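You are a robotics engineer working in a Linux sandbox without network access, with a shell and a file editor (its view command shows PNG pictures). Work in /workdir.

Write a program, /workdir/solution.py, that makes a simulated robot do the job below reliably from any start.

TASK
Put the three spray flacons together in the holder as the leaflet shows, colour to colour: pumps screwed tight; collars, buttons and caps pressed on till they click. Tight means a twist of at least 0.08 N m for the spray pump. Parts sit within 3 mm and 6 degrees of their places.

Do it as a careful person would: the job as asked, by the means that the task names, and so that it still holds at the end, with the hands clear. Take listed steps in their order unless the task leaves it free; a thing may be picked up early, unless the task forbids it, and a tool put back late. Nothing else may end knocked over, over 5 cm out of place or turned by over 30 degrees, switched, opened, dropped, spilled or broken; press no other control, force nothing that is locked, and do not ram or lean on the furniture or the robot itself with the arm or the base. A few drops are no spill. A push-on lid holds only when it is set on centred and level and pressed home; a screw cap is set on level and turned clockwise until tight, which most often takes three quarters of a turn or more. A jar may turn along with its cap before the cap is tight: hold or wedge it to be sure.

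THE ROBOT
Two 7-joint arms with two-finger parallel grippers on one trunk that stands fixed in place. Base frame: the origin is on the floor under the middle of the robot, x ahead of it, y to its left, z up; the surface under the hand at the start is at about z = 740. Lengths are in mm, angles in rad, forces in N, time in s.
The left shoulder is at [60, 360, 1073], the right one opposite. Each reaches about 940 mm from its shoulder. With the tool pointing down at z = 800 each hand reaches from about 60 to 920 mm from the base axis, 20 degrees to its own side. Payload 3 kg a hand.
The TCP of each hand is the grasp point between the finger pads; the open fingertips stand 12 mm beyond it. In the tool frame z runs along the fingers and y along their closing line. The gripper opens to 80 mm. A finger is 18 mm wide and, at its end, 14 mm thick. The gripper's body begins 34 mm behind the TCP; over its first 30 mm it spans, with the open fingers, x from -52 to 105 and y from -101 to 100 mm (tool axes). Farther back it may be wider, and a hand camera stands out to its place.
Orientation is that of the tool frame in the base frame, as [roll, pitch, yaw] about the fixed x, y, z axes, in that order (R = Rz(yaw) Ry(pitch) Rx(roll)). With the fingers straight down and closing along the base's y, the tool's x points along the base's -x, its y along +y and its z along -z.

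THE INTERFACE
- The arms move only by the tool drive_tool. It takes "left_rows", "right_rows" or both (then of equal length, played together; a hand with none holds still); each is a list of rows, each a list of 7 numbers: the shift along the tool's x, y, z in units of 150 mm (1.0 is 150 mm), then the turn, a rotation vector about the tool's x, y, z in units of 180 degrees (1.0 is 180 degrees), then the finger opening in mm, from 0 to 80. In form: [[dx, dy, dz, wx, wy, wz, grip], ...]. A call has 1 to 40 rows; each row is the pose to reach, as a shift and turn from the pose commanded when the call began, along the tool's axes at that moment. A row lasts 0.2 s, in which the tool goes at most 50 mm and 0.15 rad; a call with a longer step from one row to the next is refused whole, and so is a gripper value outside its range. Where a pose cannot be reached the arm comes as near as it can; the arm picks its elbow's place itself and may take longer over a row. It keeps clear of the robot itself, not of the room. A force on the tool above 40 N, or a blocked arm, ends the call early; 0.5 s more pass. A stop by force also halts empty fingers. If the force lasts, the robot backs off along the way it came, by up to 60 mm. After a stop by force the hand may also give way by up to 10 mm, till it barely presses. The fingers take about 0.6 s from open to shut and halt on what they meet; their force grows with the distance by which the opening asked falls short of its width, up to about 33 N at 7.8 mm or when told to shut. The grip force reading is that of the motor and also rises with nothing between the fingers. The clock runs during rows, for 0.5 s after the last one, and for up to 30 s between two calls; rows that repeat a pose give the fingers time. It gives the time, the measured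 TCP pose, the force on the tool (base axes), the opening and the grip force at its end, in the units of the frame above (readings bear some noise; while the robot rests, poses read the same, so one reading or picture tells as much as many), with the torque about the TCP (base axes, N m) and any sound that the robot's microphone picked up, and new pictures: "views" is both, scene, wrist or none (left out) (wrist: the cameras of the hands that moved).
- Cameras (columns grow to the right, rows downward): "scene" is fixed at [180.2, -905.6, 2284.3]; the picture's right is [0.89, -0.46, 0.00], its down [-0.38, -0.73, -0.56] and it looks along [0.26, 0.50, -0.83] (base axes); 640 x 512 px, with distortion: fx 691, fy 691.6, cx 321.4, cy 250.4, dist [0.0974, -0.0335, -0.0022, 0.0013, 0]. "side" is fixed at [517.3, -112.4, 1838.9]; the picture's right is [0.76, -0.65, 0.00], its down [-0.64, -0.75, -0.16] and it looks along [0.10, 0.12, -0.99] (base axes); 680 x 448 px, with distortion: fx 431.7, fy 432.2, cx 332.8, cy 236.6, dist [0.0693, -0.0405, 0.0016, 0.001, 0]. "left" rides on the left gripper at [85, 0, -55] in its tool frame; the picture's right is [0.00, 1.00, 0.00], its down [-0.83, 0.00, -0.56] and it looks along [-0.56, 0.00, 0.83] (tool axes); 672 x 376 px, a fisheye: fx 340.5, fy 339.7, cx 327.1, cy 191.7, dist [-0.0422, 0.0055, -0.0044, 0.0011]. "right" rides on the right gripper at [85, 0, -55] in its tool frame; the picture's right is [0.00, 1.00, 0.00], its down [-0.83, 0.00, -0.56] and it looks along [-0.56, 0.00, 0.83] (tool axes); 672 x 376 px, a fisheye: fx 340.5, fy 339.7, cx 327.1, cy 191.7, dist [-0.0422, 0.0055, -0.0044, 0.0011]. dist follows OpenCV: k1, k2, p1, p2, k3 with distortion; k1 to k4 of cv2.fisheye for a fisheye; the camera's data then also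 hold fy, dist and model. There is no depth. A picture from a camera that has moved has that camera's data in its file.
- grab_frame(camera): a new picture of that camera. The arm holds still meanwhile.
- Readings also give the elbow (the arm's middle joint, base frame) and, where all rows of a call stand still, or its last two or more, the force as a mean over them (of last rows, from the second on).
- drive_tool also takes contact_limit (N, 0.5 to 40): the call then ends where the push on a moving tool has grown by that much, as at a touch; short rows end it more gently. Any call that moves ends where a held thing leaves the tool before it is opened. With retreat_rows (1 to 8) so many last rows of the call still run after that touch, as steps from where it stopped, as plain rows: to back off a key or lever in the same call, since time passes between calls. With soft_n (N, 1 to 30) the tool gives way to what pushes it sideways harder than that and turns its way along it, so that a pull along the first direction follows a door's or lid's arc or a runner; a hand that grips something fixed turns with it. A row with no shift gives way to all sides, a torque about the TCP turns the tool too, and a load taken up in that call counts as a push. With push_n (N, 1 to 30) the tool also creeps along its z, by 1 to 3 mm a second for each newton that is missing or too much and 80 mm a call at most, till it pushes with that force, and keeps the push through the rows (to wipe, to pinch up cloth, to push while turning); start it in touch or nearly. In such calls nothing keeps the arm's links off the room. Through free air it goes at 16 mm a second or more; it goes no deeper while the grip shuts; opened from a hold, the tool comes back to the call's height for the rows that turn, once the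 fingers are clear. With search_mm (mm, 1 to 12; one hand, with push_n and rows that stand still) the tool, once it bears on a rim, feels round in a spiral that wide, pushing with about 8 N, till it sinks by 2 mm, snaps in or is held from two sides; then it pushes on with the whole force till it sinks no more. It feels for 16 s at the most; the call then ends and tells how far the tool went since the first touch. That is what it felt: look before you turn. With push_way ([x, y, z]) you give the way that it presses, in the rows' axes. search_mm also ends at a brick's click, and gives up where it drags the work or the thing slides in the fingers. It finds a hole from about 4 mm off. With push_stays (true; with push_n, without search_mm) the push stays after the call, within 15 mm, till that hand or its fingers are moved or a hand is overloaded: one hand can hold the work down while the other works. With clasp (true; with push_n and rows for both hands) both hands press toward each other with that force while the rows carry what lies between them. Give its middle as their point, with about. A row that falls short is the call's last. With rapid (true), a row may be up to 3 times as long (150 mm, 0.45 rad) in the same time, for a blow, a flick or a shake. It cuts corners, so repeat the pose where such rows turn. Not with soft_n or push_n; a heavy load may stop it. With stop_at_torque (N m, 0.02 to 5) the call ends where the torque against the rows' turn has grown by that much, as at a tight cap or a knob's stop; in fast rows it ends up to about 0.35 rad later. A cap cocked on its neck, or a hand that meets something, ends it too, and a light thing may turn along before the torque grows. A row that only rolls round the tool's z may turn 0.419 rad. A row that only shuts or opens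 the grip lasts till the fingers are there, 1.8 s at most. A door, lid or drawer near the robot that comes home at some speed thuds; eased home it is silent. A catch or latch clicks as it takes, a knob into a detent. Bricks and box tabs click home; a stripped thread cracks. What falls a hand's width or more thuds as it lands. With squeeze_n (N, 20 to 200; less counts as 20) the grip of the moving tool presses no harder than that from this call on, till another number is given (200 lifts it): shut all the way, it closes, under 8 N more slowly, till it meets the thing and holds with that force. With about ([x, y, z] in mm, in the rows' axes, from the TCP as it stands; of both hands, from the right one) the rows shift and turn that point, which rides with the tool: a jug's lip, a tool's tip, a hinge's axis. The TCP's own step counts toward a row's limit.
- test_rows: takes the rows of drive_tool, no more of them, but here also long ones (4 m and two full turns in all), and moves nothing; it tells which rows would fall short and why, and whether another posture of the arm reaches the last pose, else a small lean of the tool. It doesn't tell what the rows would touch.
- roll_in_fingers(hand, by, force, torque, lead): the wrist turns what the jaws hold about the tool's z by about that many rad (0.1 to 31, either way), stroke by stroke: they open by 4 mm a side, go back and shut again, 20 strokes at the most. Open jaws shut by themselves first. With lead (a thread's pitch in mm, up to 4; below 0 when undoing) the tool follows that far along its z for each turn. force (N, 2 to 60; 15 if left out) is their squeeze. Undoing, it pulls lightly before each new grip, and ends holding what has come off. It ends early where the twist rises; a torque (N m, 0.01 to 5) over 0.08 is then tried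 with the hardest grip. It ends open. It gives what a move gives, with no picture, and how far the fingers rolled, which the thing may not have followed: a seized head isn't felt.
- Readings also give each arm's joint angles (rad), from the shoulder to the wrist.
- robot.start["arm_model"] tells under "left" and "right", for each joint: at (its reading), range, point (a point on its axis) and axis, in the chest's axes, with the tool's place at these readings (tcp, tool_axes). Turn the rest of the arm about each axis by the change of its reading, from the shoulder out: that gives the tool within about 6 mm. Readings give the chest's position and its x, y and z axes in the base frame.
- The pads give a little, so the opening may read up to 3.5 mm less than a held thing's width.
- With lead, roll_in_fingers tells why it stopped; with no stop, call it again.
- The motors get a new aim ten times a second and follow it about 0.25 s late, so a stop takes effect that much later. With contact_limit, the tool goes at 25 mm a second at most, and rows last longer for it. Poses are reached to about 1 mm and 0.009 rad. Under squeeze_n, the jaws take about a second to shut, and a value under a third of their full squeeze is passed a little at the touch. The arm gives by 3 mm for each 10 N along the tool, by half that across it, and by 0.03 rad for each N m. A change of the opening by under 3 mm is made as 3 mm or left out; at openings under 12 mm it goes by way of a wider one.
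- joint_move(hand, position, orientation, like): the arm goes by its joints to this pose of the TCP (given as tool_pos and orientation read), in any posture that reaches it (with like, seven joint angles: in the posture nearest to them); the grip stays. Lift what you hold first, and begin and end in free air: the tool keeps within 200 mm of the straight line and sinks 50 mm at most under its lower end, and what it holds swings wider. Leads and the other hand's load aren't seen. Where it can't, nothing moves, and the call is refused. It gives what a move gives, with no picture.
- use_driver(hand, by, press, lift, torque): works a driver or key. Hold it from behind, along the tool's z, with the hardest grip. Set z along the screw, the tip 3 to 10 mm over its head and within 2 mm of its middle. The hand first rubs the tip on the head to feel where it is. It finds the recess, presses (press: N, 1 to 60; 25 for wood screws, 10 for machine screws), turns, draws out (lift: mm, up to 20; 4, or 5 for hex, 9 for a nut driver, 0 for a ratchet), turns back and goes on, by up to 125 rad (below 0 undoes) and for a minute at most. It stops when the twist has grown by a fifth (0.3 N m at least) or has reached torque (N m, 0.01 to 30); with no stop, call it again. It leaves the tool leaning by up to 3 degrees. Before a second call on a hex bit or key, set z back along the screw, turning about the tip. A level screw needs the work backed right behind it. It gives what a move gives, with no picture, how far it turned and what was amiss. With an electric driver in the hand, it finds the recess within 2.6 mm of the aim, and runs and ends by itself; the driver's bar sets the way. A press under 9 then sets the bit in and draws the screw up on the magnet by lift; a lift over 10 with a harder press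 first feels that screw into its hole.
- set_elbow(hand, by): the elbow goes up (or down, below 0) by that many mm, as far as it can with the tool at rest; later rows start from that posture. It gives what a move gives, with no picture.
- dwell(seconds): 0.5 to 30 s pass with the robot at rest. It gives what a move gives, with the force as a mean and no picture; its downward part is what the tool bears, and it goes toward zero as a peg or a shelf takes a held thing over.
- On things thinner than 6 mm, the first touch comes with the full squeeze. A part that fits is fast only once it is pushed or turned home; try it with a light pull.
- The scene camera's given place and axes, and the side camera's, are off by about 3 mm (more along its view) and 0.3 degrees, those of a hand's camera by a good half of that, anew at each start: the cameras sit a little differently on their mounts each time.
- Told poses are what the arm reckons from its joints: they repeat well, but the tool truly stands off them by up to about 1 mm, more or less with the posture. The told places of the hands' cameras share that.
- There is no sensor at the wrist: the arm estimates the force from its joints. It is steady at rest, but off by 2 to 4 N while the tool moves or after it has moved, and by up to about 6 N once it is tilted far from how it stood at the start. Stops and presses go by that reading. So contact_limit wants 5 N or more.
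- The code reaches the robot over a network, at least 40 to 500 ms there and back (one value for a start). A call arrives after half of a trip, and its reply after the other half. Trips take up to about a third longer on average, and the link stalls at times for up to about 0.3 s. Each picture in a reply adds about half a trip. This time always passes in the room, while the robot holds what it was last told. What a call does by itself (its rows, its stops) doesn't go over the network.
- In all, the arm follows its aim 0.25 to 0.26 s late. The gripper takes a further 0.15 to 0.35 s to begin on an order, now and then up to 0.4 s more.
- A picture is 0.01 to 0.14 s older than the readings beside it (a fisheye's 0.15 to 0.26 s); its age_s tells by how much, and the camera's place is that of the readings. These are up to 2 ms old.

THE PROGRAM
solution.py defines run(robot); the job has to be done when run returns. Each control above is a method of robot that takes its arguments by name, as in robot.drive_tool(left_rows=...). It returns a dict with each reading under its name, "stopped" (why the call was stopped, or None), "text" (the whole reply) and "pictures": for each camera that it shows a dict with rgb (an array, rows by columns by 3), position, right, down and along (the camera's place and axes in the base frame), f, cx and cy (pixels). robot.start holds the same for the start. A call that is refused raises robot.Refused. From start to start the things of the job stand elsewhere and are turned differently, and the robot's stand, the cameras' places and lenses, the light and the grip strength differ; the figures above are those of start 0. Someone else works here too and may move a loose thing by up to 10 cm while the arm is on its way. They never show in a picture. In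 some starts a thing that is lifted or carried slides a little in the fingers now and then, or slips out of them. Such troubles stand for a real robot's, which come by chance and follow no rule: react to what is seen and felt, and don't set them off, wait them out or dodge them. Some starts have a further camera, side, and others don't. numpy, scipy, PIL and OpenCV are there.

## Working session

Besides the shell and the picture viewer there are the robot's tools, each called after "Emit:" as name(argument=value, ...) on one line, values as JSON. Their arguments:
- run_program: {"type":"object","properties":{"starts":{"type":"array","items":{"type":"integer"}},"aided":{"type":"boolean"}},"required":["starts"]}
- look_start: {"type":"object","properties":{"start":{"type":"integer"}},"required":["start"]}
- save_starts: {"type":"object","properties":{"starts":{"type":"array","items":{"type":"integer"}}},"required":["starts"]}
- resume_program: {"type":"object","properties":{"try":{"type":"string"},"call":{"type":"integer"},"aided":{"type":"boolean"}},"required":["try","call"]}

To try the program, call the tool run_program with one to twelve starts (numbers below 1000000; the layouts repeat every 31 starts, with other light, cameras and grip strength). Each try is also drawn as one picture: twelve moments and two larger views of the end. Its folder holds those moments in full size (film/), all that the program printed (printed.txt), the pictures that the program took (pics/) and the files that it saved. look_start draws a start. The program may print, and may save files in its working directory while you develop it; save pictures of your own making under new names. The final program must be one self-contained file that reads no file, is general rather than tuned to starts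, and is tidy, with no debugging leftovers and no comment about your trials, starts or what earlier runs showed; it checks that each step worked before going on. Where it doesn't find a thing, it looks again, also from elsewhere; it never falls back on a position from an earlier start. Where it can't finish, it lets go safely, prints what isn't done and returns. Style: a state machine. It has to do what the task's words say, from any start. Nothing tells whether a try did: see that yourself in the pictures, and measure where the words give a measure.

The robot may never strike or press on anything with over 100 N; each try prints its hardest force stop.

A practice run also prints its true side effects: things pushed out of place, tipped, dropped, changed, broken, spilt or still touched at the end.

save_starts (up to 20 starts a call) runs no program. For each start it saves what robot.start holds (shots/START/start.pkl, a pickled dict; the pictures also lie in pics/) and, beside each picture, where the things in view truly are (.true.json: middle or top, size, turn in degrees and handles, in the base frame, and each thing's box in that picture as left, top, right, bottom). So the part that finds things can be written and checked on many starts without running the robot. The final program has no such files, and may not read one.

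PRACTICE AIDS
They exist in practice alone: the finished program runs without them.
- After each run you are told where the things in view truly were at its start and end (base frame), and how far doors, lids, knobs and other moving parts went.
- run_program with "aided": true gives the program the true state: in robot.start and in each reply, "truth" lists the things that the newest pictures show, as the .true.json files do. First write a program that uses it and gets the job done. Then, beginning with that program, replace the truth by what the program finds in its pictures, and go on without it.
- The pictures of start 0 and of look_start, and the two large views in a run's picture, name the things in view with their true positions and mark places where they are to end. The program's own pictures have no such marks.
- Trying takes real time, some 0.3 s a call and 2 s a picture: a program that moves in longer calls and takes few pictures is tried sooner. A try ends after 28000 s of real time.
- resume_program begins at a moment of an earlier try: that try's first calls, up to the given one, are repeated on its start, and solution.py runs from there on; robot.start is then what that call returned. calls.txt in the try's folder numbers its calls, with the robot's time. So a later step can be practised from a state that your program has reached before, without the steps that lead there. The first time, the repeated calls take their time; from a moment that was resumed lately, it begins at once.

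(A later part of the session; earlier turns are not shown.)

```bash
cd /workdir && cat src/60_planning.py
```

```text
# ---------------------------------------------------------------- planning

JAW_PLAY = 9.0                      # how much wider than a part the jaws open round it
MAX_TILT = 64 * DEG
REGRIP = 4.0                        # what a further carry costs
DROP = 2.5                          # how far over the table the fingers may have to let a part go
LOW_TILTS = -42 * DEG, 26 * DEG     # the tilts between which the hand clears the table with a small part on it
CLOSE, NEAR, WIDE = 1.5, 6.0, 16.0  # the margins by which things are widened in the relief


def skin(solids, spacing):
    """Points on those faces of the hand's boxes that can look down."""
    points = []
    for solid in solids:
        xs, ys, zs = (np.linspace(-half, half, int(np.ceil(2 * half / spacing)) + 1) for half in solid.half)
        points.append(np.vstack([grid(xs, ys, zs[-1:]), grid(xs[[0, -1]], ys, zs[:-1])]) + solid.middle)
    return np.vstack(points)


BODY_POINTS = np.vstack([skin([replace(solid, size=(*solid.size[:2], 36), middle=solid.middle + (solid.half[2] - 18) * UP)
                               for solid in HAND_BODY[:3]], 12), skin(HAND_BODY[3:], 42)])
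WRIST_POINTS = np.vstack([ring(70, -30, 10), ring(40, -65, 6), -75 * UP])
FINGERTIPS = grid((-9, 9), [0], [12])


def finger_points(opening):
    solids = fingers(opening)
    return np.vstack([skin(solids[:2], 5), skin(solids[2:], 11)])


class Relief:
    """How high the things stand over the table, for asking how near a hand comes to them from above."""
    CORNER, SHAPE = np.array([200, -1000]), np.array([1100, 2000])

    def __init__(self, things):
        self.maps = {margin: TABLE + footprints(things, self.SHAPE, self.CORNER, 1.0, margin) for margin in (CLOSE, NEAR, WIDE)}
        self.top = max(thing.corners()[:, 2].max() for thing in things if thing.solids and thing.name != 'leaflet')

    def heights(self, margin, x, y):
        rows, columns = (np.clip(np.int32(value + 0.5 - corner), 0, size - 1)
                         for value, corner, size in zip((x, y), self.CORNER, self.SHAPE))
        return self.maps[margin][rows, columns]

    def gaps(self, poses, points, *margins):
        """For each margin and pose, the least height of these points of the hand over what is under them."""
        gaps, points = [np.zeros((len(margins), 0))], np.float32(points.T)
        for start in range(0, len(poses), 300):
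            some = poses[start:start + 300]
            x, y, z = np.moveaxis(np.float32(tool_axes(some)) @ points + np.float32(some[:, :3, None]), 1, 0)
            gaps.append([(z - self.heights(margin, x, y)).min(1) for margin in margins])
        return np.hstack(gaps)

    def wrist_gaps(self, arm, poses):
        x, y, z = (arm.posture(poses)[0][:, None] + WRIST_POINTS).T
        return (z - self.heights(WIDE, x, y)).min(0)

    def crowding(self, arm, poses, width, slack=0.0):
        """0 where the hand has plenty of room to grip a part that wide, more where it has little, infinite where it has none."""
        costs = np.full(len(poses), np.inf)
        close, near = self.gaps(poses, np.vstack([finger_points(width + JAW_PLAY), skin(fingers(width + 2.5)[:2], 9)]), CLOSE, NEAR)
        fits = close > 0.6 - slack
        body, wide = self.gaps(poses[fits], BODY_POINTS, NEAR, WIDE)
        cost = 0.6 * np.clip(1 - near[fits] / 2, 0, 1) + 0.5 * np.clip(1 - wide / 12, 0, 2)
        costs[fits] = np.where((body > 3 - slack) & (self.wrist_gaps(arm, poses[fits]) > 5), cost, np.inf)
        return costs

    def headroom(self, arm, poses, load):
        """How far the hand and its load are over everything round them."""
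        points = np.vstack([finger_points(arm.width), BODY_POINTS, load])
        return np.minimum(self.gaps(poses, points, WIDE)[0], self.wrist_gaps(arm, poses))

    def raised(self, arm, pose, load, room=6.0):
        """The pose, lifted as far as is needed to have that headroom."""
        return shifted(pose, max(room - self.headroom(arm, pose[None], load)[0], 0) * UP)

    def route(self, arm, goal, load):
        """Poses that lead up, across and down to the goal. A long way goes over the height of every part."""
        start, goal = arm.pose, arm.unwound(goal)
        far = np.linalg.norm(goal[:2] - start[:2]) > 100
        lowest = np.vstack([FINGERTIPS, grid((-54, 104), [0], [-38]), load])
        across = between(start, goal)
        share = np.linspace(0, 1, len(across))
        inward = -np.sin(np.pi * share)[:, None] ** 2 * heading(bearing(across[:, :3] - arm.shoulder))
        for rise, bow, haste in product(range(0, 240, 8), (0, 70), (1, 3, 9)):
            level = shifted(across, bow * inward)
            level[:, 2], level[:, 4] = max(start[2], goal[2]) + rise, start[4] * (1 - share) ** haste + goal[4] * share ** haste
            level = arm.drawn_in(densely(level))
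            if not np.isfinite(arm.strain(level[1:], leeway=0.16)).all():
                continue
            if far and (level[:, 2:3] + tool_axes(level)[:, 2] @ lowest.T).min() < self.top + 10:
                continue
            if self.headroom(arm, level, load).min() > 5:
                return np.vstack([level, goal])
        raise Trouble(f'the {arm.name} hand finds no free way')


@dataclass
class Grips:
    """Ways to hold a part: the tool's axes and place in the part's frame, the part's width, and how poor the hold is."""
    axes: np.ndarray
    places: np.ndarray
    widths: np.ndarray
    costs: np.ndarray

    def __getitem__(self, which):
        return Grips(self.axes[which], self.places[which], self.widths[which], self.costs[which])


def grip_costs(kind, axes, places):
    """A hold is good if much of the part's side lies on the pads, and infinite if next to none does."""
    half = kind.solids[0].half[2]
    side = (np.linspace(-half, half, 41)[:, None] * UP - places[:, None]) @ axes
    overlap = 2 * half * np.mean((np.abs(side[..., 0]) < 8.5) & (side[..., 2] > -6.5) & (side[..., 2] < 11.5), axis=1)
    rear = ((np.vstack([solid.corners for solid in kind.solids]) - places[:, None]) @ axes)[..., 2].min(1)
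    costs = (np.maximum(min(1.5 * half, 15) - overlap, 0) / 3) ** 2 + (np.linalg.norm(places[:, :2], axis=1) / 6) ** 2
    return np.where((overlap > 4) & (rear > -27), costs, np.inf)


def neck_grips():
    """The last resort for a flacon in a tight spot: from all round on its neck, with the fingers just clear of its shoulder."""
    body, neck = KINDS['flacon'].solids
    axes = tool_axes(grid([0], range(0, 180, 30), range(-90, 91, 10)) @ np.eye(5)[2:] * DEG)
    heights = body.half[2] + 0.7 - (axes[:, 2] @ finger_points(0).T).min(1)
    return axes, heights[:, None] * UP, np.full(len(axes), neck.size[0]), np.full(len(axes), 7.0)


@cache
def grips_for(name):
    """Grips across the part at every tilt; and, for one that lies in a tight spot, along it or askew."""
    kind = KINDS[name]
    solid, half = kind.solids[0], kind.solids[0].half[2]
    if solid.round:
        skews = {'pump': (-30, -15, 15, 30), 'cap': (-72, -18, 18, 72, 90)}.get(name, (-60, -30, 30, 60, 90))
        tilts = np.add.outer((-90, 90), (-39, -21, 0, 21, 39)).ravel()
        twists = [(turn([skew * DEG, 0, 0]), 1.0 if skew == 90 else 4.0, tilts) for skew in skews]
    else:
        twists = [(turn(90 * DEG * UP), 1.0, range(-180, 180, 6))]
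    sets, heights = [neck_grips()] * (name == 'flacon'), np.arange(0, half + 4, half / 5)
    for twist, extra, tilts in [(np.eye(3), 0.0, range(-180, 180, 6)), *twists]:
        depth, width, _ = np.ptp(solid.corners @ twist, axis=0)
        for axes in tool_axes(np.array(tilts)[:, None] * DEG * np.eye(5)[4]):
            clear = max(np.max(FINGERTIPS @ axes[0] * np.sign(axes[0, 2])) + 0.7 - depth / 2, 0) * -np.sign(axes[0, 2])
            places = grid(np.union1d(np.arange(-9, 10, 3), clear), [0], np.union1d(-heights, heights))
            costs = grip_costs(kind, axes, places)
            count = np.sum(costs < 6)
            sets.append((np.tile(twist @ axes, (count, 1, 1)), places[costs < 6] @ twist.T,
                         np.full(count, width), costs[costs < 6] + extra))
    return Grips(*map(np.concatenate, zip(*sets)))


def stances(arm, relief, thing, grips, slack=0.0, lean=0.0):
    """For each grip and each like turn of the part about its axis: the hand's pose, and how awkward that is.

    With slack the hand may go nearer to its limits. With lean the part may be that far off its attitude, and fall into it.
    """
    count = 24 if thing.solids[0].round else 2
    frames = thing.axes @ turn(np.arange(count)[:, None] * 2 * np.pi / count * UP)
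    level, down = (grips.axes[:, :, k] @ frames[:, 2].T for k in (1, 2))
    grip, spin = np.nonzero((np.abs(level) < 0.12) & (down < -np.cos(MAX_TILT + slack / 10)))
    axes, arms = frames[spin] @ grips.axes[grip], grips.places[grip, None] @ grips.axes[grip]
    found = tool_pose(np.zeros((len(axes), 3)), axes)
    excess = np.clip(found[:, 4:] - np.clip(found[:, 4:], *LOW_TILTS), -lean, lean)
    found[:, 4:] -= excess
    found[:, :3] = thing.centre + dot(tool_axes(found), arms) + np.abs(excess) * thing.solids[0].half.max() * UP
    poses, costs = np.zeros((*level.shape, 5)), np.full(level.shape, np.inf)
    poses[grip, spin] = found
    costs[grip, spin] = arm.strain(found, slack / 10) + (found[:, 4] / (50 * DEG)) ** 2 + np.abs(excess[:, 0]) / (8 * DEG)
    for width in np.unique(grips.widths):
        some = np.isfinite(costs) & (grips.widths == width)[:, None]
        costs[some] += relief.crowding(arm, poses[some], width, 1.5 * slack)
    return poses, costs


def best_stances(arms, relief, thing, grips, bias=None, **options):
    """For each arm and grip, the least awkward pose and its cost."""
    poses, costs = map(np.array, zip(*(stances(arm, relief, thing, grips, **options) for arm in arms)))
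    costs = costs + bias(poses) if bias else costs
    best = costs.argmin(-1)[..., None]
    return np.take_along_axis(poses, best[..., None], 2)[:, :, 0], np.take_along_axis(costs, best, 2)[..., 0]


def benches(world, thing):
    """The part as it could be put down on free spots that both arms reach, to be taken up in a better way."""
    heights = footprints(world.things(thing), world.table.shape, (MAP_X[0], MAP_Y[0]), CELL)
    flat = world.table & (heights < 7) & (cv2.morphologyEx(heights, cv2.MORPH_GRADIENT, np.ones((3, 3))) == 0)
    room, from_tall = (cv2.distanceTransform(np.uint8(mask), cv2.DIST_L2, 5) * CELL for mask in (flat, heights < 22))
    reach = np.hypot(MAP_X[:, None] - 60, np.abs(MAP_Y) + 360)
    merit = np.minimum(room, 50) + np.minimum(from_tall, 130) - np.maximum(reach - 700, 0) / 5
    needed = 62 if thing.name == 'pump' else 36 if thing.name == 'flacon' else 27
    spots = [(x, y) for x, y, value in peaks(np.float32(np.where(room > needed, merit, -1e3)), 3, 110) if value > -1e3]
    upright, *lying = attitudes(thing.name, 40)
    ways = lying if thing.name == 'pump' else [upright] if thing.axis[2] > 0.9 else [upright, *lying]
    ways += [upright * [1, -1, -1]] * int(thing.axis[2] < -0.9)
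    return [resting(thing.name, thing.colour, x, y, axes, world.support(x, y))
            for x, y in spots for turns in ways for axes in turns]


def shortlist(spots, grips, costs):
    """The grips worth trying at a bench: of each tilt, the best for each two places between which the part may go."""
    tips = grips.places[:, None] + FINGERTIPS @ grips.axes.transpose(0, 2, 1)
    for up, drop in product({tuple(spot.axes[2].round(3)) for spot in spots}, (0, DROP)):
        ups = up * np.array([[1, 1, 1], [-1, -1, 1]])
        floor = (spots[0].solids[0].corners @ ups[0]).min() - drop
        fits = ((tips @ ups.T).min(1) > floor + 0.65) & (grips.axes[..., 2] @ ups.T < -np.cos(MAX_TILT))
        costs = [*costs, np.where(fits.any(1), 0, np.inf)]
    chosen = []
    for total in (grips.costs + a + b for a, b in combinations(costs, 2)):
        order = np.argsort(total)[:np.isfinite(total).sum()]
        chosen.extend(order[np.unique(grips.axes[order], axis=0, return_index=True)[1]])
    return np.unique(np.int32(chosen))


@dataclass
class Move:
    """One carry: which arm takes the part how, and where it puts it."""
    arm: Arm
    thing: Thing
    pick: np.ndarray
    width: float
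    goal: Thing
    place: np.ndarray
    seat: Thing                     # where the part is to end; None if it is only in the way
    cost: float


def plan_move(arms, world, thing, seat, like=None):
    """The first carry on the easiest way of a part to its seat, close to a former plan if one is given; or None."""
    def bias(poses):
        change = (wrap(poses[..., 3] - like.pick[3]) / (60 * DEG)) ** 2 + ((poses[..., 4] - like.pick[4]) / (30 * DEG)) ** 2
        return np.where([[[arm is like.arm]] for arm in arms], np.minimum(change, 1.5), 1.5)

    relief, grips, settled = Relief(world.things(thing)), grips_for(thing.name), world.settled(thing)
    picks, pick_costs = best_stances(arms, relief, settled, grips, like and bias)
    if not np.isfinite(pick_costs.min()):
        return None
    goals = [seat] if seat else []
    ends = [best_stances(arms, relief, replace(goal, centre=goal.centre - KINDS[goal.name].creep * UP), grips) for goal in goals]
    totals = np.array([costs for _, costs in ends]).reshape(-1, *pick_costs.shape) + grips.costs
    if (pick_costs + totals).min(initial=np.inf) > REGRIP + 1.5:
        spots = [spot for spot in benches(world, thing) if seat or np.linalg.norm(spot.centre - thing.centre) > 100]
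        few = shortlist(spots, grips, [*pick_costs, *totals.reshape(-1, len(grips.costs))])
        grips, picks, pick_costs = grips[few], picks[:, few], pick_costs[:, few]
        lean = 18 * DEG if KINDS[thing.name].mouth else 0.0
        ends = [(poses[:, few], costs[:, few]) for poses, costs in ends]
        ends += [best_stances(arms, relief, replace(spot, centre=spot.centre + DROP * UP), grips, lean=lean) for spot in spots]
        totals = arrivals = np.reshape([costs for _, costs in ends], (-1, *pick_costs.shape)) + grips.costs
        if seat and spots:
            departures = np.array([best_stances(arms, relief, spot, grips)[1] for spot in spots])
            onward = np.full(len(spots), np.inf)
            for _ in range(4):
                totals = arrivals + np.r_[0, onward][:, None, None]
                onward = (departures + totals.min(0)).min((1, 2)) + REGRIP
        goals += spots
    totals = totals + pick_costs
    if not np.isfinite(totals.min(initial=np.inf)):
        return None
    end, arm, grip = np.unravel_index(totals.argmin(), totals.shape)
    sag = np.clip(thing.centre - settled.centre, -1.5, 1.5)     # an arm stands a little off its told height
    return Move(arms[arm], replace(thing, centre=settled.centre + sag), shifted(picks[arm, grip], sag),
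                grips.widths[grip], goals[end], ends[end][0][arm, grip], seat, totals.min())


def blockers(arms, world, thing):
    """The loose parts that are in the way of the grip by which a part would otherwise be taken."""
    grips = grips_for(thing.name)
    poses, costs = best_stances(arms, Relief(world.fixed()), world.settled(thing), grips)
    arm, grip = np.unravel_index((costs + grips.costs).argmin(), costs.shape)
    return [other for other in world.loose if other is not thing and np.isfinite(costs.min()) and not np.isfinite(
        Relief([other]).crowding(arms[arm], poses[arm, grip][None], grips.widths[grip])[0])]


def shoves(arms, relief, thing, way, marks):
    """For each mark that a part is shoved to along a bearing: the cost, the arm and the ends of the easiest stroke."""
    itself, body = Relief([thing]), thing.corners()
    height = min(thing.centre[2] - 3, body[:, 2].min() + 7)
    best = [(np.inf, None, None, None)] * len(marks)
    for arm, quarter, tilt in product(arms, range(4), np.array([-40, -20, 0, 14, 27]) * DEG):
        pose = np.r_[thing.centre[:2], height, way + quarter * 90 * DEG, tilt]
        tips = FINGERTIPS @ tool_axes(pose).T
        line = shifted(pose, np.arange(-90, 90, 3)[:, None] * heading(way) - (tips[tips[:, 2].argmin()] if tilt else -12 * UP))
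        touch = (itself.gaps(line, finger_points(0), CLOSE)[0] < 0).argmax()
        line = line[max(touch - 3, 0):]
        costs = np.maximum.accumulate(arm.strain(line) + relief.crowding(arm, line, -5)) + (tilt / (40 * DEG)) ** 2
        for k, last in enumerate(np.minimum(3 + marks // 3, len(line) - 1)):
            if costs[last] < best[k][0]:
                best[k] = costs[last], arm, line[0], line[last]
    return best


def plan_nudge(arms, world, thing):
    """An arm and the two ends of a stroke with which its shut fingers shove a part to where it can be taken; or None."""
    relief, grips, thing = Relief(world.things(thing)), grips_for(thing.name), world.settled(thing)
    marks, body, options = np.array([18, 36, 66]), thing.corners(), []
    for way in np.arange(0, 360, 15) * DEG:
        rolls = thing.solids[0].round * np.abs(np.cross(thing.axis, heading(way))[2])
        for mark, (cost, *stroke) in zip(marks, shoves(arms, relief, thing, way, marks)):
            x, y, _ = (body + np.arange(6, mark + 6, 3)[:, None, None] * heading(way)).T
            if np.isfinite(cost) and relief.heights(CLOSE, x, y).max() < body[:, 2].min() + 5:
                picks = best_stances(arms, relief, replace(thing, centre=thing.centre + mark * heading(way)), grips)[1]
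                cost += 2 * rolls + mark / 60 - np.log(np.sum(np.exp(-(picks + grips.costs) / 3)) + 1e-9)
                options += [(cost, stroke)] * bool(np.isfinite(picks).any())
    return min(options, key=lambda option: option[0])[1] if options else None


def plan_stroke(arms, relief, pump):
    """The arm and the poses of the longest easy clockwise stroke on a seated pump."""
    grips = grips_for('pump')
    grips = grips[(grips.places[:, 0] == 0) & (grips.costs < 3)]
    strokes = []
    for arm in arms:
        poses, costs = stances(arm, relief, pump, grips)
        costs = costs + 0.5 * (np.abs(poses[..., 4]) > DEG)     # an upright hand may turn faster
        for steps in (12, 9, 6, 4, 3):
            worst = np.max([np.roll(costs, step, axis=1) for step in range(steps + 1)], axis=0) + grips.costs[:, None]
            grip, spin = np.unravel_index(worst.argmin(), worst.shape)
            strokes.append((worst.min() + 12 / steps, arm, poses[grip, spin], steps * 15 * DEG))
    cost, arm, start, angle = min(strokes, key=lambda stroke: stroke[0])
    if not np.isfinite(cost):
        raise Trouble('no hand can turn the pump')
    return arm, start, angle


def push_opening(thing):
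    """The opening at which both fingertips rest on a part's top, clear of a pump's stem."""
    return min(thing.solids[0].size[1] - 8, 16)


def plan_push(arms, world, thing, at_hand):
    """An arm and a pose in which its fingertips rest on top of a part."""
    others = [other for other in world.things() if np.linalg.norm(other.centre[:2] - thing.centre[:2]) > 20]
    tilts = np.arange(-30, 31, 6) * DEG
    top = thing.solids[0].half[2] + 12 * np.cos(tilts) + 9 * np.abs(np.sin(tilts))
    aside = 12 * np.sin(tilts) - 9 * np.sign(tilts) * np.cos(tilts) * (np.abs(tilts) > 0.01)
    grips = Grips(tool_axes(tilts[:, None] * np.eye(5)[4]), np.c_[-aside, 0 * top, top],
                  np.full(len(tilts), push_opening(thing)), (tilts / (20 * DEG)) ** 2)
    poses, costs = best_stances(arms, Relief(others), thing, grips)
    costs = costs + grips.costs + [[2.0 * (arm is not at_hand)] for arm in arms]
    arm, grip = np.unravel_index(costs.argmin(), costs.shape)
    if not np.isfinite(costs.min()):
        raise Trouble(f'no hand can reach the top of the {thing}')
    return arms[arm], poses[arm, grip]


def plan_inspection(arms, world, thing, end):
    """An arm and a pose from which its camera looks into that end of a lying part, or else into the other."""
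    others = world.things(thing)
    relief, options = Relief(world.things()), []
    ends, aside, rise, distance = np.array(list(product((end, -end), np.arange(-50, 51, 25) * DEG,
                                                        np.arange(30, 61, 10) * DEG, (140, 180, 230)))).T
    poses = np.zeros((len(ends), 5))
    poses[:, 3], poses[:, 4] = bearing(-ends[:, None] * thing.axis) + aside, 56 * DEG - rise
    cameras = thing.centre + distance[:, None] * (np.sin(rise)[:, None] * UP - np.cos(rise)[:, None] * heading(poses[:, 3]))
    poses[:, :3] = cameras - tool_axes(poses) @ CAMERA
    merit = (np.cos(aside) * np.cos(rise) - 0.25) * (150 / distance) * np.where(ends == end, 1, 0.6)
    merit[Screens(others).cut(thing.centre + 2 * UP, cameras)] = 0
    for arm in arms:
        free = relief.headroom(arm, poses, np.zeros((0, 3))) > 8
        values = np.where(free, merit - 0.08 * arm.strain(poses) - 0.05 * (arm.side * thing.centre[1] < 0), -np.inf)
        options.append((values.max(), arm, poses[values.argmax()]))
    value, arm, pose = max(options, key=lambda option: option[0])
    if not np.isfinite(value):
        raise Trouble(f'no camera can look into the {thing}')
    return arm, pose
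```

```bash
cd /workdir && cat src/70_job.py
```

```text
# ---------------------------------------------------------------- the job

SURVEYS = (     # places of the left hand, mirrored for the right, and the tilt in degrees
    ((520, 430, 1030, -5), (720, 430, 1030, -15), (720, 130, 1030, -15), (520, 130, 1030, -5)),
    ((540, 280, 980, 0), (620, 30, 980, -5), (770, 260, 990, -10), (680, 520, 990, -10)))
PUMP_SQUEEZE, FULL_SQUEEZE = 28.0, 200.0
SURE = 0.08                         # the evidence from which a part's open end counts as known
FLUSH = 1.2                         # the height over its seat within which a part looks home
SPARE_TURNS = 1.0                   # how much further a pump is turned than its thread calls for
TIGHT, PROBE = 0.12, 0.4            # the twist in N m that it then has to resist, within a slow turn of that angle
AIM_SHIFTS = (0.0, -2.0, 2.0)       # along the line of sight, for one try after another at a seat
SLIDE = 40.0                        # how far a part may sink between the fingers and still hang in them
MAX_TROUBLES = 25


class Job:
    """The state machine: each state is a method that does one step, checks it, and returns the next state."""

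    def __init__(self, robot):
        self.robot = robot
        self.arms = [Arm(robot, 'left'), Arm(robot, 'right')]
        self.world = World()
        self.pocket = None          # the pocket, and
        self.thing = None           # the loose part, that the present step is about
        self.move = None
        self.held = None            # the part in the hand, in the tool's frame
        self.tries = Counter()
        self.abandoned = set()

    def run(self):
        state = self.survey
        while state:
            try:
                state = state()
            except Exception as trouble:
                print(f'Trouble: {trouble}.')
                state = self.recover if self.again('anything', MAX_TROUBLES) else self.finish

    def again(self, what, limit):
        """Count a try at something; True while it has not been tried too often."""
        self.tries[what] += 1
        return self.tries[what] <= limit

    # ------------------------------------------------------------ moving and looking

    def use(self, arm):
        """Work with this arm, the other out of its way."""
        for other in self.arms:
            if other is not arm:
                other.park()
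        if abs(arm.joints[2]) > 0.7:
            arm.park()
        self.arm = arm
        return arm

    def carried(self):
        """The held part in the base frame."""
        arm = self.arm
        return replace(self.held, centre=arm.place + arm.axes @ self.held.centre, axes=arm.axes @ self.held.axes)

    def load(self):
        return self.held.corners()[::4] if self.held else np.zeros((0, 3))

    def go(self, goal):
        """Take the hand over everything else to a pose in free air."""
        arm = self.arm
        arrived = arm.follow(Relief(self.world.things()).route(arm, goal, self.load()))
        if not arrived or arm.miss(goal)[0] > 2.5 and not arm.move(goal):
            raise Trouble(f'the {arm.name} hand was stopped ({arm.stopped})')
        if np.any(np.array(arm.miss(goal)) > (3.0, 0.05)):
            raise Trouble(f'the {arm.name} hand did not get where it was sent')

    def hover(self, pose):
        """Go to just above a working pose."""
        self.go(Relief(self.world.things()).raised(self.arm, pose, self.load()))

    def look(self, pose):
        """Two shots of the place of a working pose, from above and behind it, one from either side."""
        arm, relief, shots = self.arm, Relief(self.world.things()), []
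        _, across, along = tool_axes(pose).T
        for side in (-1, 1):
            spots = np.tile(shifted(pose, 32 * side * across - 35 * along + 30 * UP), (4, 1))
            spots[:, 4] *= 1, 0.85, 0.7, 0.5
            spots = arm.drawn_in(np.array([relief.raised(arm, spot, self.load(), 12.0) for spot in arm.drawn_in(spots)]))
            self.go(spots[np.isfinite(arm.strain(spots, leeway=0.05)).argmax()])
            shots.append(arm.shot([self.carried()] if self.held else []))
        return shots

    def measure(self, pose):
        """Look at the present part from near a working pose, and note where it is now."""
        views = [self.arm.eye.view(shot) for shot in self.look(pose)]
        self.note(self.world.find_again(self.thing, views))
        return views

    def note(self, found):
        known, self.thing = self.thing, found
        self.world.swap(known, found)
        if not found:
            raise Trouble(f'the {known} is not where it was')

    def release(self, thing):
        """Let go of the held part, which then lies as that thing does, and lift the hand clear of it."""
        self.arm.grip(self.arm.width + JAW_PLAY + 1)
        self.thing, self.held = thing, None
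        self.world.swap(None, thing)
        self.lift()

    def lift(self):
        self.arm.rise(Relief(self.world.things()).raised(self.arm, self.arm.pose, self.load(), 10.0)[2])

    def gripping(self):
        """Whether the fingers are shut on anything."""
        return bool(self.held) and self.arm.width > 1.0

    def holding(self):
        """Whether they hold the part where they took it."""
        return self.gripping() and self.arm.width > min(self.move.width, *self.held.solids[0].size) - 4.5

    def check_hold(self):
        if not self.holding():
            raise Trouble(f'the {self.held} is not between the fingers')

    def offset(self, thing, seat):
        """How far a part stands aside from its seat and above it, and by what angle it leans."""
        shift = thing.centre - seat.centre
        return np.linalg.norm(shift[:2]), shift[2], np.arccos(np.clip(thing.axis[2], -1, 1))

    def perched(self, thing, seat):
        """Whether the part sits squarely on its seat, home or not."""
        aside, above, lean = self.offset(thing, seat)
        return aside < 3.5 and above < KINDS[thing.name].perch + 3.5 and lean < 0.2

    # ------------------------------------------------------------ states

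    def survey(self):
        """Look over the whole table, and again from elsewhere if something is not found."""
        views = []
        for poses in SURVEYS:
            for arm in sorted(self.arms, key=lambda arm: arm.parked):
                self.use(arm).grip(OPEN)
                arm.park()
                shots = []
                for x, y, z, tilt in poses:
                    if not arm.move(np.array([x, arm.side * y, z, 0, tilt * DEG])):
                        raise Trouble(f'the {arm.name} hand was stopped ({arm.stopped})')
                    shots.append(arm.shot())
                arm.eye = arm.eye or Eye(shots)
                views += map(arm.eye.view, shots)
            try:
                self.world.update(views)
                if not self.world.missing():
                    break
            except Trouble as trouble:
                print(f'Trouble: {trouble}.')
                if poses is SURVEYS[-1]:
                    return self.survey if self.again('survey', 2) else self.finish
        return self.choose

    def choose(self):
        """Pick the next step in the leaflet's order and a part for it; or a part that is in the way of those."""
        world = self.world
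        seats = {pocket: world.next_part(pocket) for pocket in world.due(self.abandoned)}
        if not seats:
            return self.finish
        pairs = [(pocket, thing) for pocket, seat in seats.items() for thing in world.loose if str(thing) == str(seat)]
        pairs.sort(key=lambda pair: (not self.perched(pair[1], seats[pair[0]]), -seats[pair[0]].centre[0],
                                     pair[1].axis[2] < 0.9, pair[1].centre[0]))
        for self.pocket, self.thing in pairs:
            if state := self.first_step(seats[self.pocket]):
                break
        else:
            state = self.make_room(pairs, seats)
        if self.again((seats[self.pocket].name, self.pocket), 14):
            return state
        self.abandoned.add(self.pocket)
        return self.choose

    def first_step(self, seat):
        """The state with which the present part sets out for its seat; None if no hand can take it there."""
        if self.perched(self.thing, seat):
            return self.tighten if seat.name == 'pump' else self.check
        if KINDS[seat.name].mouth and abs(self.thing.axis[2]) < 0.7 and self.thing.certainty < SURE:
            return self.inspect
        self.move = plan_move(self.arms, self.world, self.thing, seat)
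        return self.move and self.approach

    def make_room(self, pairs, seats):
        for self.pocket, wanted in pairs:
            for self.thing in blockers(self.arms, self.world, wanted):
                self.move = plan_move(self.arms, self.world, self.thing, None)
                if self.move:
                    return self.approach
        for self.pocket, self.thing in pairs:
            if plan_nudge(self.arms, self.world, self.thing):
                return self.nudge
        for _, thing in pairs:      # to be sought afresh
            self.world.swap(thing)
        seat, *_ = seats.values()
        if not self.again(('search', seat.name), 2):
            self.abandoned.update(seats)
        raise Trouble(f'no {seat.name} that is due is to be seen where a hand can take it')

    def inspect(self):
        """Look into the ends of a lying part until it is clear which one is open."""
        for end in (-self.thing.axis, self.thing.axis, -self.thing.axis):
            arm, pose = plan_inspection(self.arms, self.world, self.thing, np.sign(end @ self.thing.axis))
            self.use(arm).grip(OPEN)
            self.go(pose)
            self.note(self.world.find_again(self.thing, [arm.eye.view(arm.shot())]))
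            if self.thing.certainty > SURE or abs(self.thing.axis[2]) > 0.7:
                break
        self.thing.certainty = max(self.thing.certainty, SURE)
        return self.choose

    def nudge(self):
        """Shove a part that no grip can take into the open, with shut fingers."""
        arm, start, _ = plan_nudge(self.arms, self.world, self.thing)
        self.use(arm).grip(OPEN)
        self.measure(start)
        if stroke := plan_nudge([arm], self.world, self.thing):
            _, start, end = stroke
            arm.grip(0)
            self.hover(start)
            if arm.feel(start):
                arm.feel(end, step=3)
            self.lift()
        return self.survey

    def approach(self):
        """Measure the part from close by, and plan the carry again with that."""
        before = self.move
        self.use(before.arm).grip(OPEN)
        self.measure(before.pick)
        self.move = plan_move(self.arms, self.world, self.thing, before.seat, before)
        if not self.move or self.thing.axis @ before.thing.axis < 0.7:
            return self.choose
        alike = self.move.arm is before.arm and np.abs(wrap(self.move.pick[3:] - before.pick[3:])).max() < 40 * DEG
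        return self.pick if alike else self.approach if self.again(('approach', self.pocket), 12) else self.choose

    def pick(self):
        move, arm, thing = self.move, self.arm, self.move.thing
        arm.grip(move.width + JAW_PLAY)
        self.hover(move.pick)
        arm.feel(move.pick)
        if arm.miss(move.pick)[0] > 3.0:
            raise Trouble(f'the fingers met something on their way to the {thing}')
        arm.grip(0, squeeze_n=PUMP_SQUEEZE if thing.name == 'pump' else FULL_SQUEEZE)
        self.world.swap(self.thing)
        self.held = replace(thing, centre=(thing.centre - arm.place) @ arm.axes * [1, 0, 1], axes=arm.axes.T @ thing.axes)
        self.check_hold()
        if arm.width > move.width + 2:
            raise Trouble(f'the fingers did not close on the {thing} as they should')
        arm.follow([shifted(arm.pose, 8 * UP)], step=8)
        self.lift()
        self.check_hold()
        return self.aim if move.goal is move.seat else self.set_down

    def placing(self, goal):
        """The pose that brings the held part to a goal, close to the planned one."""
        held, arm = self.held, self.arm
        grip = Grips(held.axes.T[None], (-held.centre @ held.axes)[None], np.array([arm.width + 1]), np.zeros(1))
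        poses, costs = (values[0] for values in stances(arm, Relief(self.world.things()), goal, grip, slack=1.0))
        costs = costs + (wrap(poses[:, 3] - self.move.place[3]) / (25 * DEG)) ** 2
        if not np.isfinite(costs.min()):
            raise Trouble(f'the {held} cannot be put in place as it is held')
        return poses[costs.argmin()]

    def set_down(self):
        """Put the part on a free spot, from where it can be taken in a better way."""
        self.hover(self.move.place)
        self.arm.feel(shifted(self.move.place, -(DROP + 1) * UP), step=3)
        self.check_hold()
        self.release(replace(self.move.goal, certainty=self.held.certainty))
        return self.choose

    def aim(self):
        """Measure both the held part and its seat, with the hand close to where it will work."""
        world, arm = self.world, self.arm
        shots = self.look(self.move.place)
        self.check_hold()
        views = [arm.eye.view(shot) for shot in shots]
        holder = world.fit_holder(world.holder, views, 3.0)
        if holder.score < BARELY:
            raise Trouble('the holder is not where it was')
        world.holder, base = holder, None
        if world.mounted[self.pocket]:
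            base = fitted(world.stack(self.pocket), views, [1, 1, 0.5, 0, 0, 0.02], [holder], (4, 2, 2))
            if base.score < BARELY:
                raise Trouble(f'the {self.pocket} flacon does not look as it should')
        self.held = measured_in_hand(self.held, [arm.eye.close_view(shot) for shot in shots])
        self.move.place = self.placing(world.next_part(self.pocket, base))
        return self.mount

    def mount(self):
        """Lower the part on to its seat, and press it home if it clicks on."""
        arm, kind, misses = self.arm, KINDS[self.held.name], self.tries[self.held.name, self.pocket, 'miss']
        place = shifted(self.move.place, AIM_SHIFTS[misses % 3] * heading(self.move.place[3]))
        clicks, caught = arm.clicks, place[2] + kind.perch + 2.5
        self.hover(place)
        if arm.feel(shifted(place, (kind.entry + 3) * UP)):
            arm.feel(shifted(place, kind.perch * UP), step=2.5)
            arm.bear(place[2] - 3.5)
            self.check_hold()
            if arm.place[2] < place[2] - 3.5:
                raise Trouble(f'the {self.held} finds nothing to sit on')
            if arm.clicks == clicks and arm.place[2] > caught:
                arm.push(max(kind.push, 8), search_mm=3)
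            if arm.clicks == clicks and arm.place[2] < caught and kind.push:
                arm.push(kind.push, soft_n=3)
        self.check_hold()
        if arm.clicks == clicks and arm.place[2] > caught:
            self.lift()
            self.tries[self.held.name, self.pocket, 'miss'] += 1
            if misses % 3 < 2:
                return self.aim
            raise Trouble(f'the {self.held} does not go on to its seat')
        self.release(squared(self.carried()))
        return self.mounted() if arm.clicks > clicks else self.tighten if self.thing.name == 'pump' else self.check

    def height_on_seat(self, pose):
        """How far above its seat the present part stands, or None if it does not sit on it squarely."""
        world = self.world
        views = [self.arm.eye.view(shot) for shot in self.look(pose)]
        holder = world.fit_holder(world.holder, views, 3.0)
        if holder.score < BARELY:
            raise Trouble('the holder is not where it was')
        world.holder = holder
        seat = world.next_part(self.pocket)
        self.note(world.find_again(self.thing, views, seat))
        return self.offset(self.thing, seat)[1] if self.perched(self.thing, seat) else None

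    def mounted(self):
        self.world.mounted[self.pocket].append(self.thing.name)
        self.world.swap(self.thing)
        print(f'The {self.thing} is home in the {self.pocket} pocket.')
        return self.choose

    def check(self):
        """See whether the part is home. One that has yet to click is pressed again even if it looks so."""
        name = self.thing.name
        arm, pose = plan_push(self.arms, self.world, self.thing, self.arm)
        self.use(arm).grip(OPEN)
        height = self.height_on_seat(pose)
        if height is None:
            return self.choose
        if KINDS[name].push:
            if self.again((name, self.pocket, 'press'), 3) or height > FLUSH:
                return self.push_home
            print(f'The {self.thing} goes no deeper under a firm push, but it was not heard to click.')
        return self.mounted()

    def push_home(self):
        """Press a part on with the fingertips until it clicks."""
        arm, pose = plan_push(self.arms, self.world, self.thing, self.arm)
        clicks = arm.clicks
        self.use(arm).grip(push_opening(self.thing))
        self.hover(pose)
        arm.feel(shifted(pose, -2 * UP), step=2.5)
        arm.push(min(KINDS[self.thing.name].push + 6, 30), soft_n=3)
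        self.lift()
        return self.mounted() if arm.clicks > clicks else self.choose

    def tighten(self):
        """Screw the pump down, stroke by stroke, until it stands on its seat and resists a firm twist."""
        world, seat = self.world, self.world.next_part(self.pocket)
        arm, start, angle = plan_stroke(self.arms, Relief(world.things(self.thing)), seat)
        middle = start - np.eye(5)[3] * angle / 2
        self.use(arm).grip(OPEN)
        before = self.height_on_seat(middle)
        if before is None:
            return self.choose
        start[:3] = self.thing.centre + (start[2] - seat.centre[2] - before + 0.5) * UP
        arm.grip(PUMP_WIDTH + JAW_PLAY)
        self.hover(start)
        if not arm.feel(start):
            raise Trouble('the fingers met something beside the pump')
        arm.grip(0, squeeze_n=PUMP_SQUEEZE)
        resists = self.screw(SPARE_TURNS + (KINDS['pump'].perch / PITCH if before > FLUSH else 0), angle)
        arm.grip(PUMP_WIDTH + JAW_PLAY)
        self.lift()
        arm.grip(OPEN)
        after = self.height_on_seat(middle)
        if after is None or after > FLUSH or not resists and self.again(('twist', self.pocket), 3):
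            return self.choose
        if not resists:
            print(f'The pump in the {self.pocket} pocket goes no deeper, but it was not felt to be tight.')
        return self.mounted()

    def screw(self, turns, angle):
        """Turn the pump between the fingers that far, by strokes of that angle. True if it resists the last one."""
        arm, opening = self.arm, PUMP_WIDTH + JAW_PLAY
        for _ in range(int(np.ceil(turns * 2 * np.pi / angle)) - 1):
            if not (abs(arm.width - PUMP_WIDTH) < 3.5 and arm.spin(-angle, opening) and arm.spin(angle, 0)):
                return False
        resists = not arm.spin(-PROBE, 0, step=0.08, stop_at_torque=TIGHT)
        return arm.spin(PROBE - angle, opening) and resists     # the hand springs back at a stop, so it turns on till it slips

    def lower(self, pose):
        """Take what is in the fingers down to a pose until it touches. True if it got about that far."""
        try:
            if np.linalg.norm(pose[:2] - self.arm.place[:2]) > 10:
                self.lift()
                self.hover(pose)
        except Trouble as trouble:
            print(f'Trouble: {trouble}.')
            return False
        self.arm.feel(pose)
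        return self.arm.miss(pose)[0] < SLIDE

    def put_back(self):
        """Set down what is still in the fingers, where it was taken from or else on a free spot, and raise the hand."""
        arm = self.arm
        if self.gripping():
            if not self.holding():
                self.held = replace(self.held, centre=self.held.centre - SLIDE * UP @ arm.axes)
            pick, taken = self.move.pick, self.move.thing
            spares = [shifted(pick, np.r_[spot.centre[:2] - taken.centre[:2], -12]) for spot in benches(self.world, taken)[:1]]
            if not any(self.lower(pose) or not self.gripping() for pose in (pick, *spares)):
                arm.feel(np.r_[arm.place[:2], TABLE, arm.pose[3:]])
        if self.gripping():
            self.release(replace(squared(self.carried()), certainty=0.0))
        self.held = None
        arm.rise(950)

    def recover(self):
        self.put_back()
        return self.survey

    def finish(self):
        """Clear the hands away and tell what is left undone."""
        for step in (self.put_back, self.arm.park, *(arm.park for arm in self.arms)):
            try:
                step()
            except Exception as trouble:
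                print(f'Trouble: {trouble}.')
        undone = [f'{name} ({pocket} pocket)' for name in KINDS for pocket in COLOURS if name not in self.world.mounted[pocket]]
        print('Not done: ' + ', '.join(undone) + '.' if undone else 'All three flacons are put together.')


def run(robot):
    Job(robot).run()
```

```bash
cd /workdir && cat tmp/dropsim.py; echo ------; cat tmp/jobsim.py; echo -----; cat runs/035_start63/printed.txt
```

```text
# planning only: one part lies at random near its start or on its way; python dropsim.py name S...
from jobsim import *
def drop(w,rng,name):
    for n in KINDS:
        if n==name: break
        for p in COLOURS: w.mounted[p].append(n)
        w.loose=[t for t in w.loose if t.name!=n]
    t=[t for t in w.loose if t.name==name][rng.integers(3)]
    for _ in range(3000):
        x,y=t.centre[:2]+rng.uniform(-70,70,2)+(rng.random()<.5)*30*np.array([1,0])+(rng.random()<.4)*rng.random()*(w.holder.centre-t.centre)[:2]
        ways=attitudes(t.name,40); k=rng.integers(len(ways)) if t.name!='pump' else 1
        ax=turn(rng.uniform(0,7)*UP)@ways[k][0]
        if k==0 and KINDS[t.name].mouth and rng.random()<.3: ax=ax*[1,-1,-1]
        n=resting(t.name,t.colour,x,y,ax,w.support(x,y)); r=Relief(w.things(t)); c=n.corners()
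        pts=np.vstack([c,n.placed(np.linspace(-1,1,9)[:,None]*UP*n.solids[0].half[2]),(c+n.centre)/2])
        h=r.heights(CLOSE,pts[:,0],pts[:,1]); tight=r.heights(WIDE,pts[:,0],pts[:,1]).max()>h.max()
        if np.ptp(h)<.1 and h.max()<750 and w.table[cell(n.centre)] and tight and min(np.linalg.norm(n.centre-[60,s*360,1073]) for s in(1,-1))<915: break
    w.swap(t,n); return n
name=sys.argv[1] if __name__=="__main__" else None
for s in map(int,sys.argv[2:] if name else []):
    t=time.time(); rng=np.random.default_rng(s); w=world_for(s%31,rng); n=drop(w,rng,name)
    due=w.due; w.due=lambda a:[p for p in due(a) if w.next_part(p).name==name]
    rack=w.furniture[-1]
    print(s,n.centre,n.axes[2]*10,'rack',rack.local(n.centre)[:2],*sim(w,arms_for(s%31),len(sys.argv)==3),'%.0fs'%(time.time()-t),flush=True)
------
# planning only: python jobsim.py [-r] S...   (-r: scatter the small parts at random)
from plansim import *
import plansim
def scatter(w,rng):
    for t in list(w.loose):
        if t.name in('flacon','pump') and rng.random()<.8: continue
        for _ in range(200):
            x,y=t.centre[:2]+rng.uniform(-90,90,2)
            ways=attitudes(t.name,40); k=rng.integers(len(ways)) if t.name!='pump' else 1
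            ax=turn(rng.uniform(0,7)*UP)@ways[k][0]
            if k==0 and KINDS[t.name].mouth and rng.random()<.3: ax=ax*[1,-1,-1]
            n=resting(t.name,t.colour,x,y,ax,w.support(x,y)); r=Relief(w.things(t)); c=n.corners()
            pts=np.vstack([c,n.placed(np.linspace(-1,1,9)[:,None]*UP*n.solids[0].half[2]),(c+n.centre)/2])
            h=r.heights(CLOSE,pts[:,0],pts[:,1])
            if np.ptp(h)<.1 and h.max()<750 and w.table[np.abs(MAP_X-x).argmin(),np.abs(MAP_Y-y).argmin()] and min(np.linalg.norm(n.centre-[60,s*360,1073]) for s in(1,-1))<915: break
        else: continue
        w.swap(t,n)
def sim(w,arms,verbose):
    j=Job.__new__(Job); j.arms,j.world,j.tries,j.abandoned,j.held=arms,w,Counter(),set(),None; out=[]
    f=lambda p:'%s %4d %3d'%(p[:3],np.degrees(wrap(p[3])),np.degrees(p[4]))
    while True:
        t0=time.time(); before=list(w.loose)
        try: st=j.choose().__name__
        except Trouble as e:
            left=[(str(t),t.centre,t.axis*10) for t in before if t.name==w.next_part(w.due(set())[0]).name]
            out.append('!!!%s'%left); break
        if st=='finish': break
        if st=='choose': out.append('!!abandon'); continue
        if st=='inspect':
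            try: plan_inspection(arms,w,j.thing,-1)
            except Trouble as e: out.append('!!inspect')
            j.thing.certainty=1; continue
        if st=='nudge':
            arm,a,b=plan_nudge(arms,w,j.thing); t=j.thing; way=unit(b[:3]-a[:3]); c=t.centre+b[:3]-a[:3]-9*way
            if verbose: print('nudge',t,t.centre,t.axis*10,arm.name,f(a),f(b),'%.1fs'%(time.time()-t0))
            out.append('%sNUDGE%.0f'%(t.name[:2],np.linalg.norm(c-t.centre))); w.swap(t,replace(resting(t.name,t.colour,*c[:2],t.axes,w.support(*c[:2])),certainty=1)); continue
        m=j.move; thing=j.thing; name=thing.name; arm=m.arm
        if verbose: print('%-13s %-5s %s -> %s w%.0f cost %.1f %s %.1fs'%(thing,m.arm.name,f(m.pick),f(m.place),m.width,m.cost,'' if m.goal is m.seat else 'BENCH',time.time()-t0))
        j.arm=arm; at(arm,np.array([*(PARK*[1,arm.side,1]),0,0])); arm.width=80; j.held=None
        def go(goal):
            Relief(w.things()).route(arm,goal,j.load()); at(arm,goal)
        j.go=go; arm.shot=lambda *a:None
        try:
            j.look(m.pick); arm.width=m.width+9; j.hover(m.pick)
        except Trouble as e: out.append('!!route1')
        w.swap(thing); ax=tool_axes(m.pick); j.held=replace(thing,centre=(thing.centre-m.pick[:3])@ax,axes=ax.T@thing.axes); arm.width=m.width
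        at(arm,arm.drawn_in(Relief(w.things()).raised(arm,m.pick,j.load(),10),MAX_STRETCH-.1))
        try:
            if m.goal is m.seat: j.look(m.place); j.placing(m.goal)
            j.hover(m.place)
        except Trouble as e: out.append('!!route2 %s'%e)
        j.held=None
        out.append('%s%s%.0f%s'%(name[:2],m.arm.name[0].upper(),m.cost,'' if m.goal is m.seat else '>' if m.seat else '~'))
        if m.goal is not m.seat: w.swap(None,replace(m.goal,certainty=1)); continue
        try:
            if name=='pump':
                a,s,ang=plan_stroke(arms,Relief(w.things()),m.seat); out.append('(%s%d,%d)'%(a.name[0],np.degrees(ang),np.degrees(s[4])))
            else: plan_push(arms,w,m.seat,arm)
        except Trouble as e: out.append('!!%s'%e)
        w.mounted[j.pocket].append(name)
    return out
if __name__=='__main__':
    a=[x for x in sys.argv[1:] if x!='-r']
    for s in map(int,a):
        t=time.time(); rng=np.random.default_rng(s); w=world_for(s%31,rng)
        if '-r' in sys.argv: scatter(w,rng)
        print(s,*sim(w,arms_for(s%31),len(a)==1),'%.0fs'%(time.time()-t),flush=True)
-----
The red flacon is home in the red pocket.
The green flacon is home in the green pocket.
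Trouble: the left hand was stopped (stopped in row 5 (left hand): the held thing left the tool; the commanded pose is now the measured one).
The blue flacon is home in the blue pocket.
The white pump is home in the red pocket.
The white pump is home in the green pocket.
The white pump is home in the blue pocket.
Trouble: the gold collar is not where it was.
The gold collar is home in the red pocket.
The gold collar is home in the green pocket.
Trouble: the right hand was stopped (stopped in row 13 (right hand): the held thing left the tool; the commanded pose is now the measured one).
The gold collar is home in the blue pocket.
The black button is home in the red pocket.
The black button is home in the green pocket.
Trouble: the right hand was stopped (stopped in row 12 (right hand): the held thing left the tool; the commanded pose is now the measured one).
Trouble: no button that is due is to be seen where a hand can take it.
Trouble: no button that is due is to be seen where a hand can take it.
Trouble: no button that is due is to be seen where a hand can take it.
The red cap is home in the red pocket.
The green cap is home in the green pocket.
Not done: button (blue pocket), cap (blue pocket).
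```

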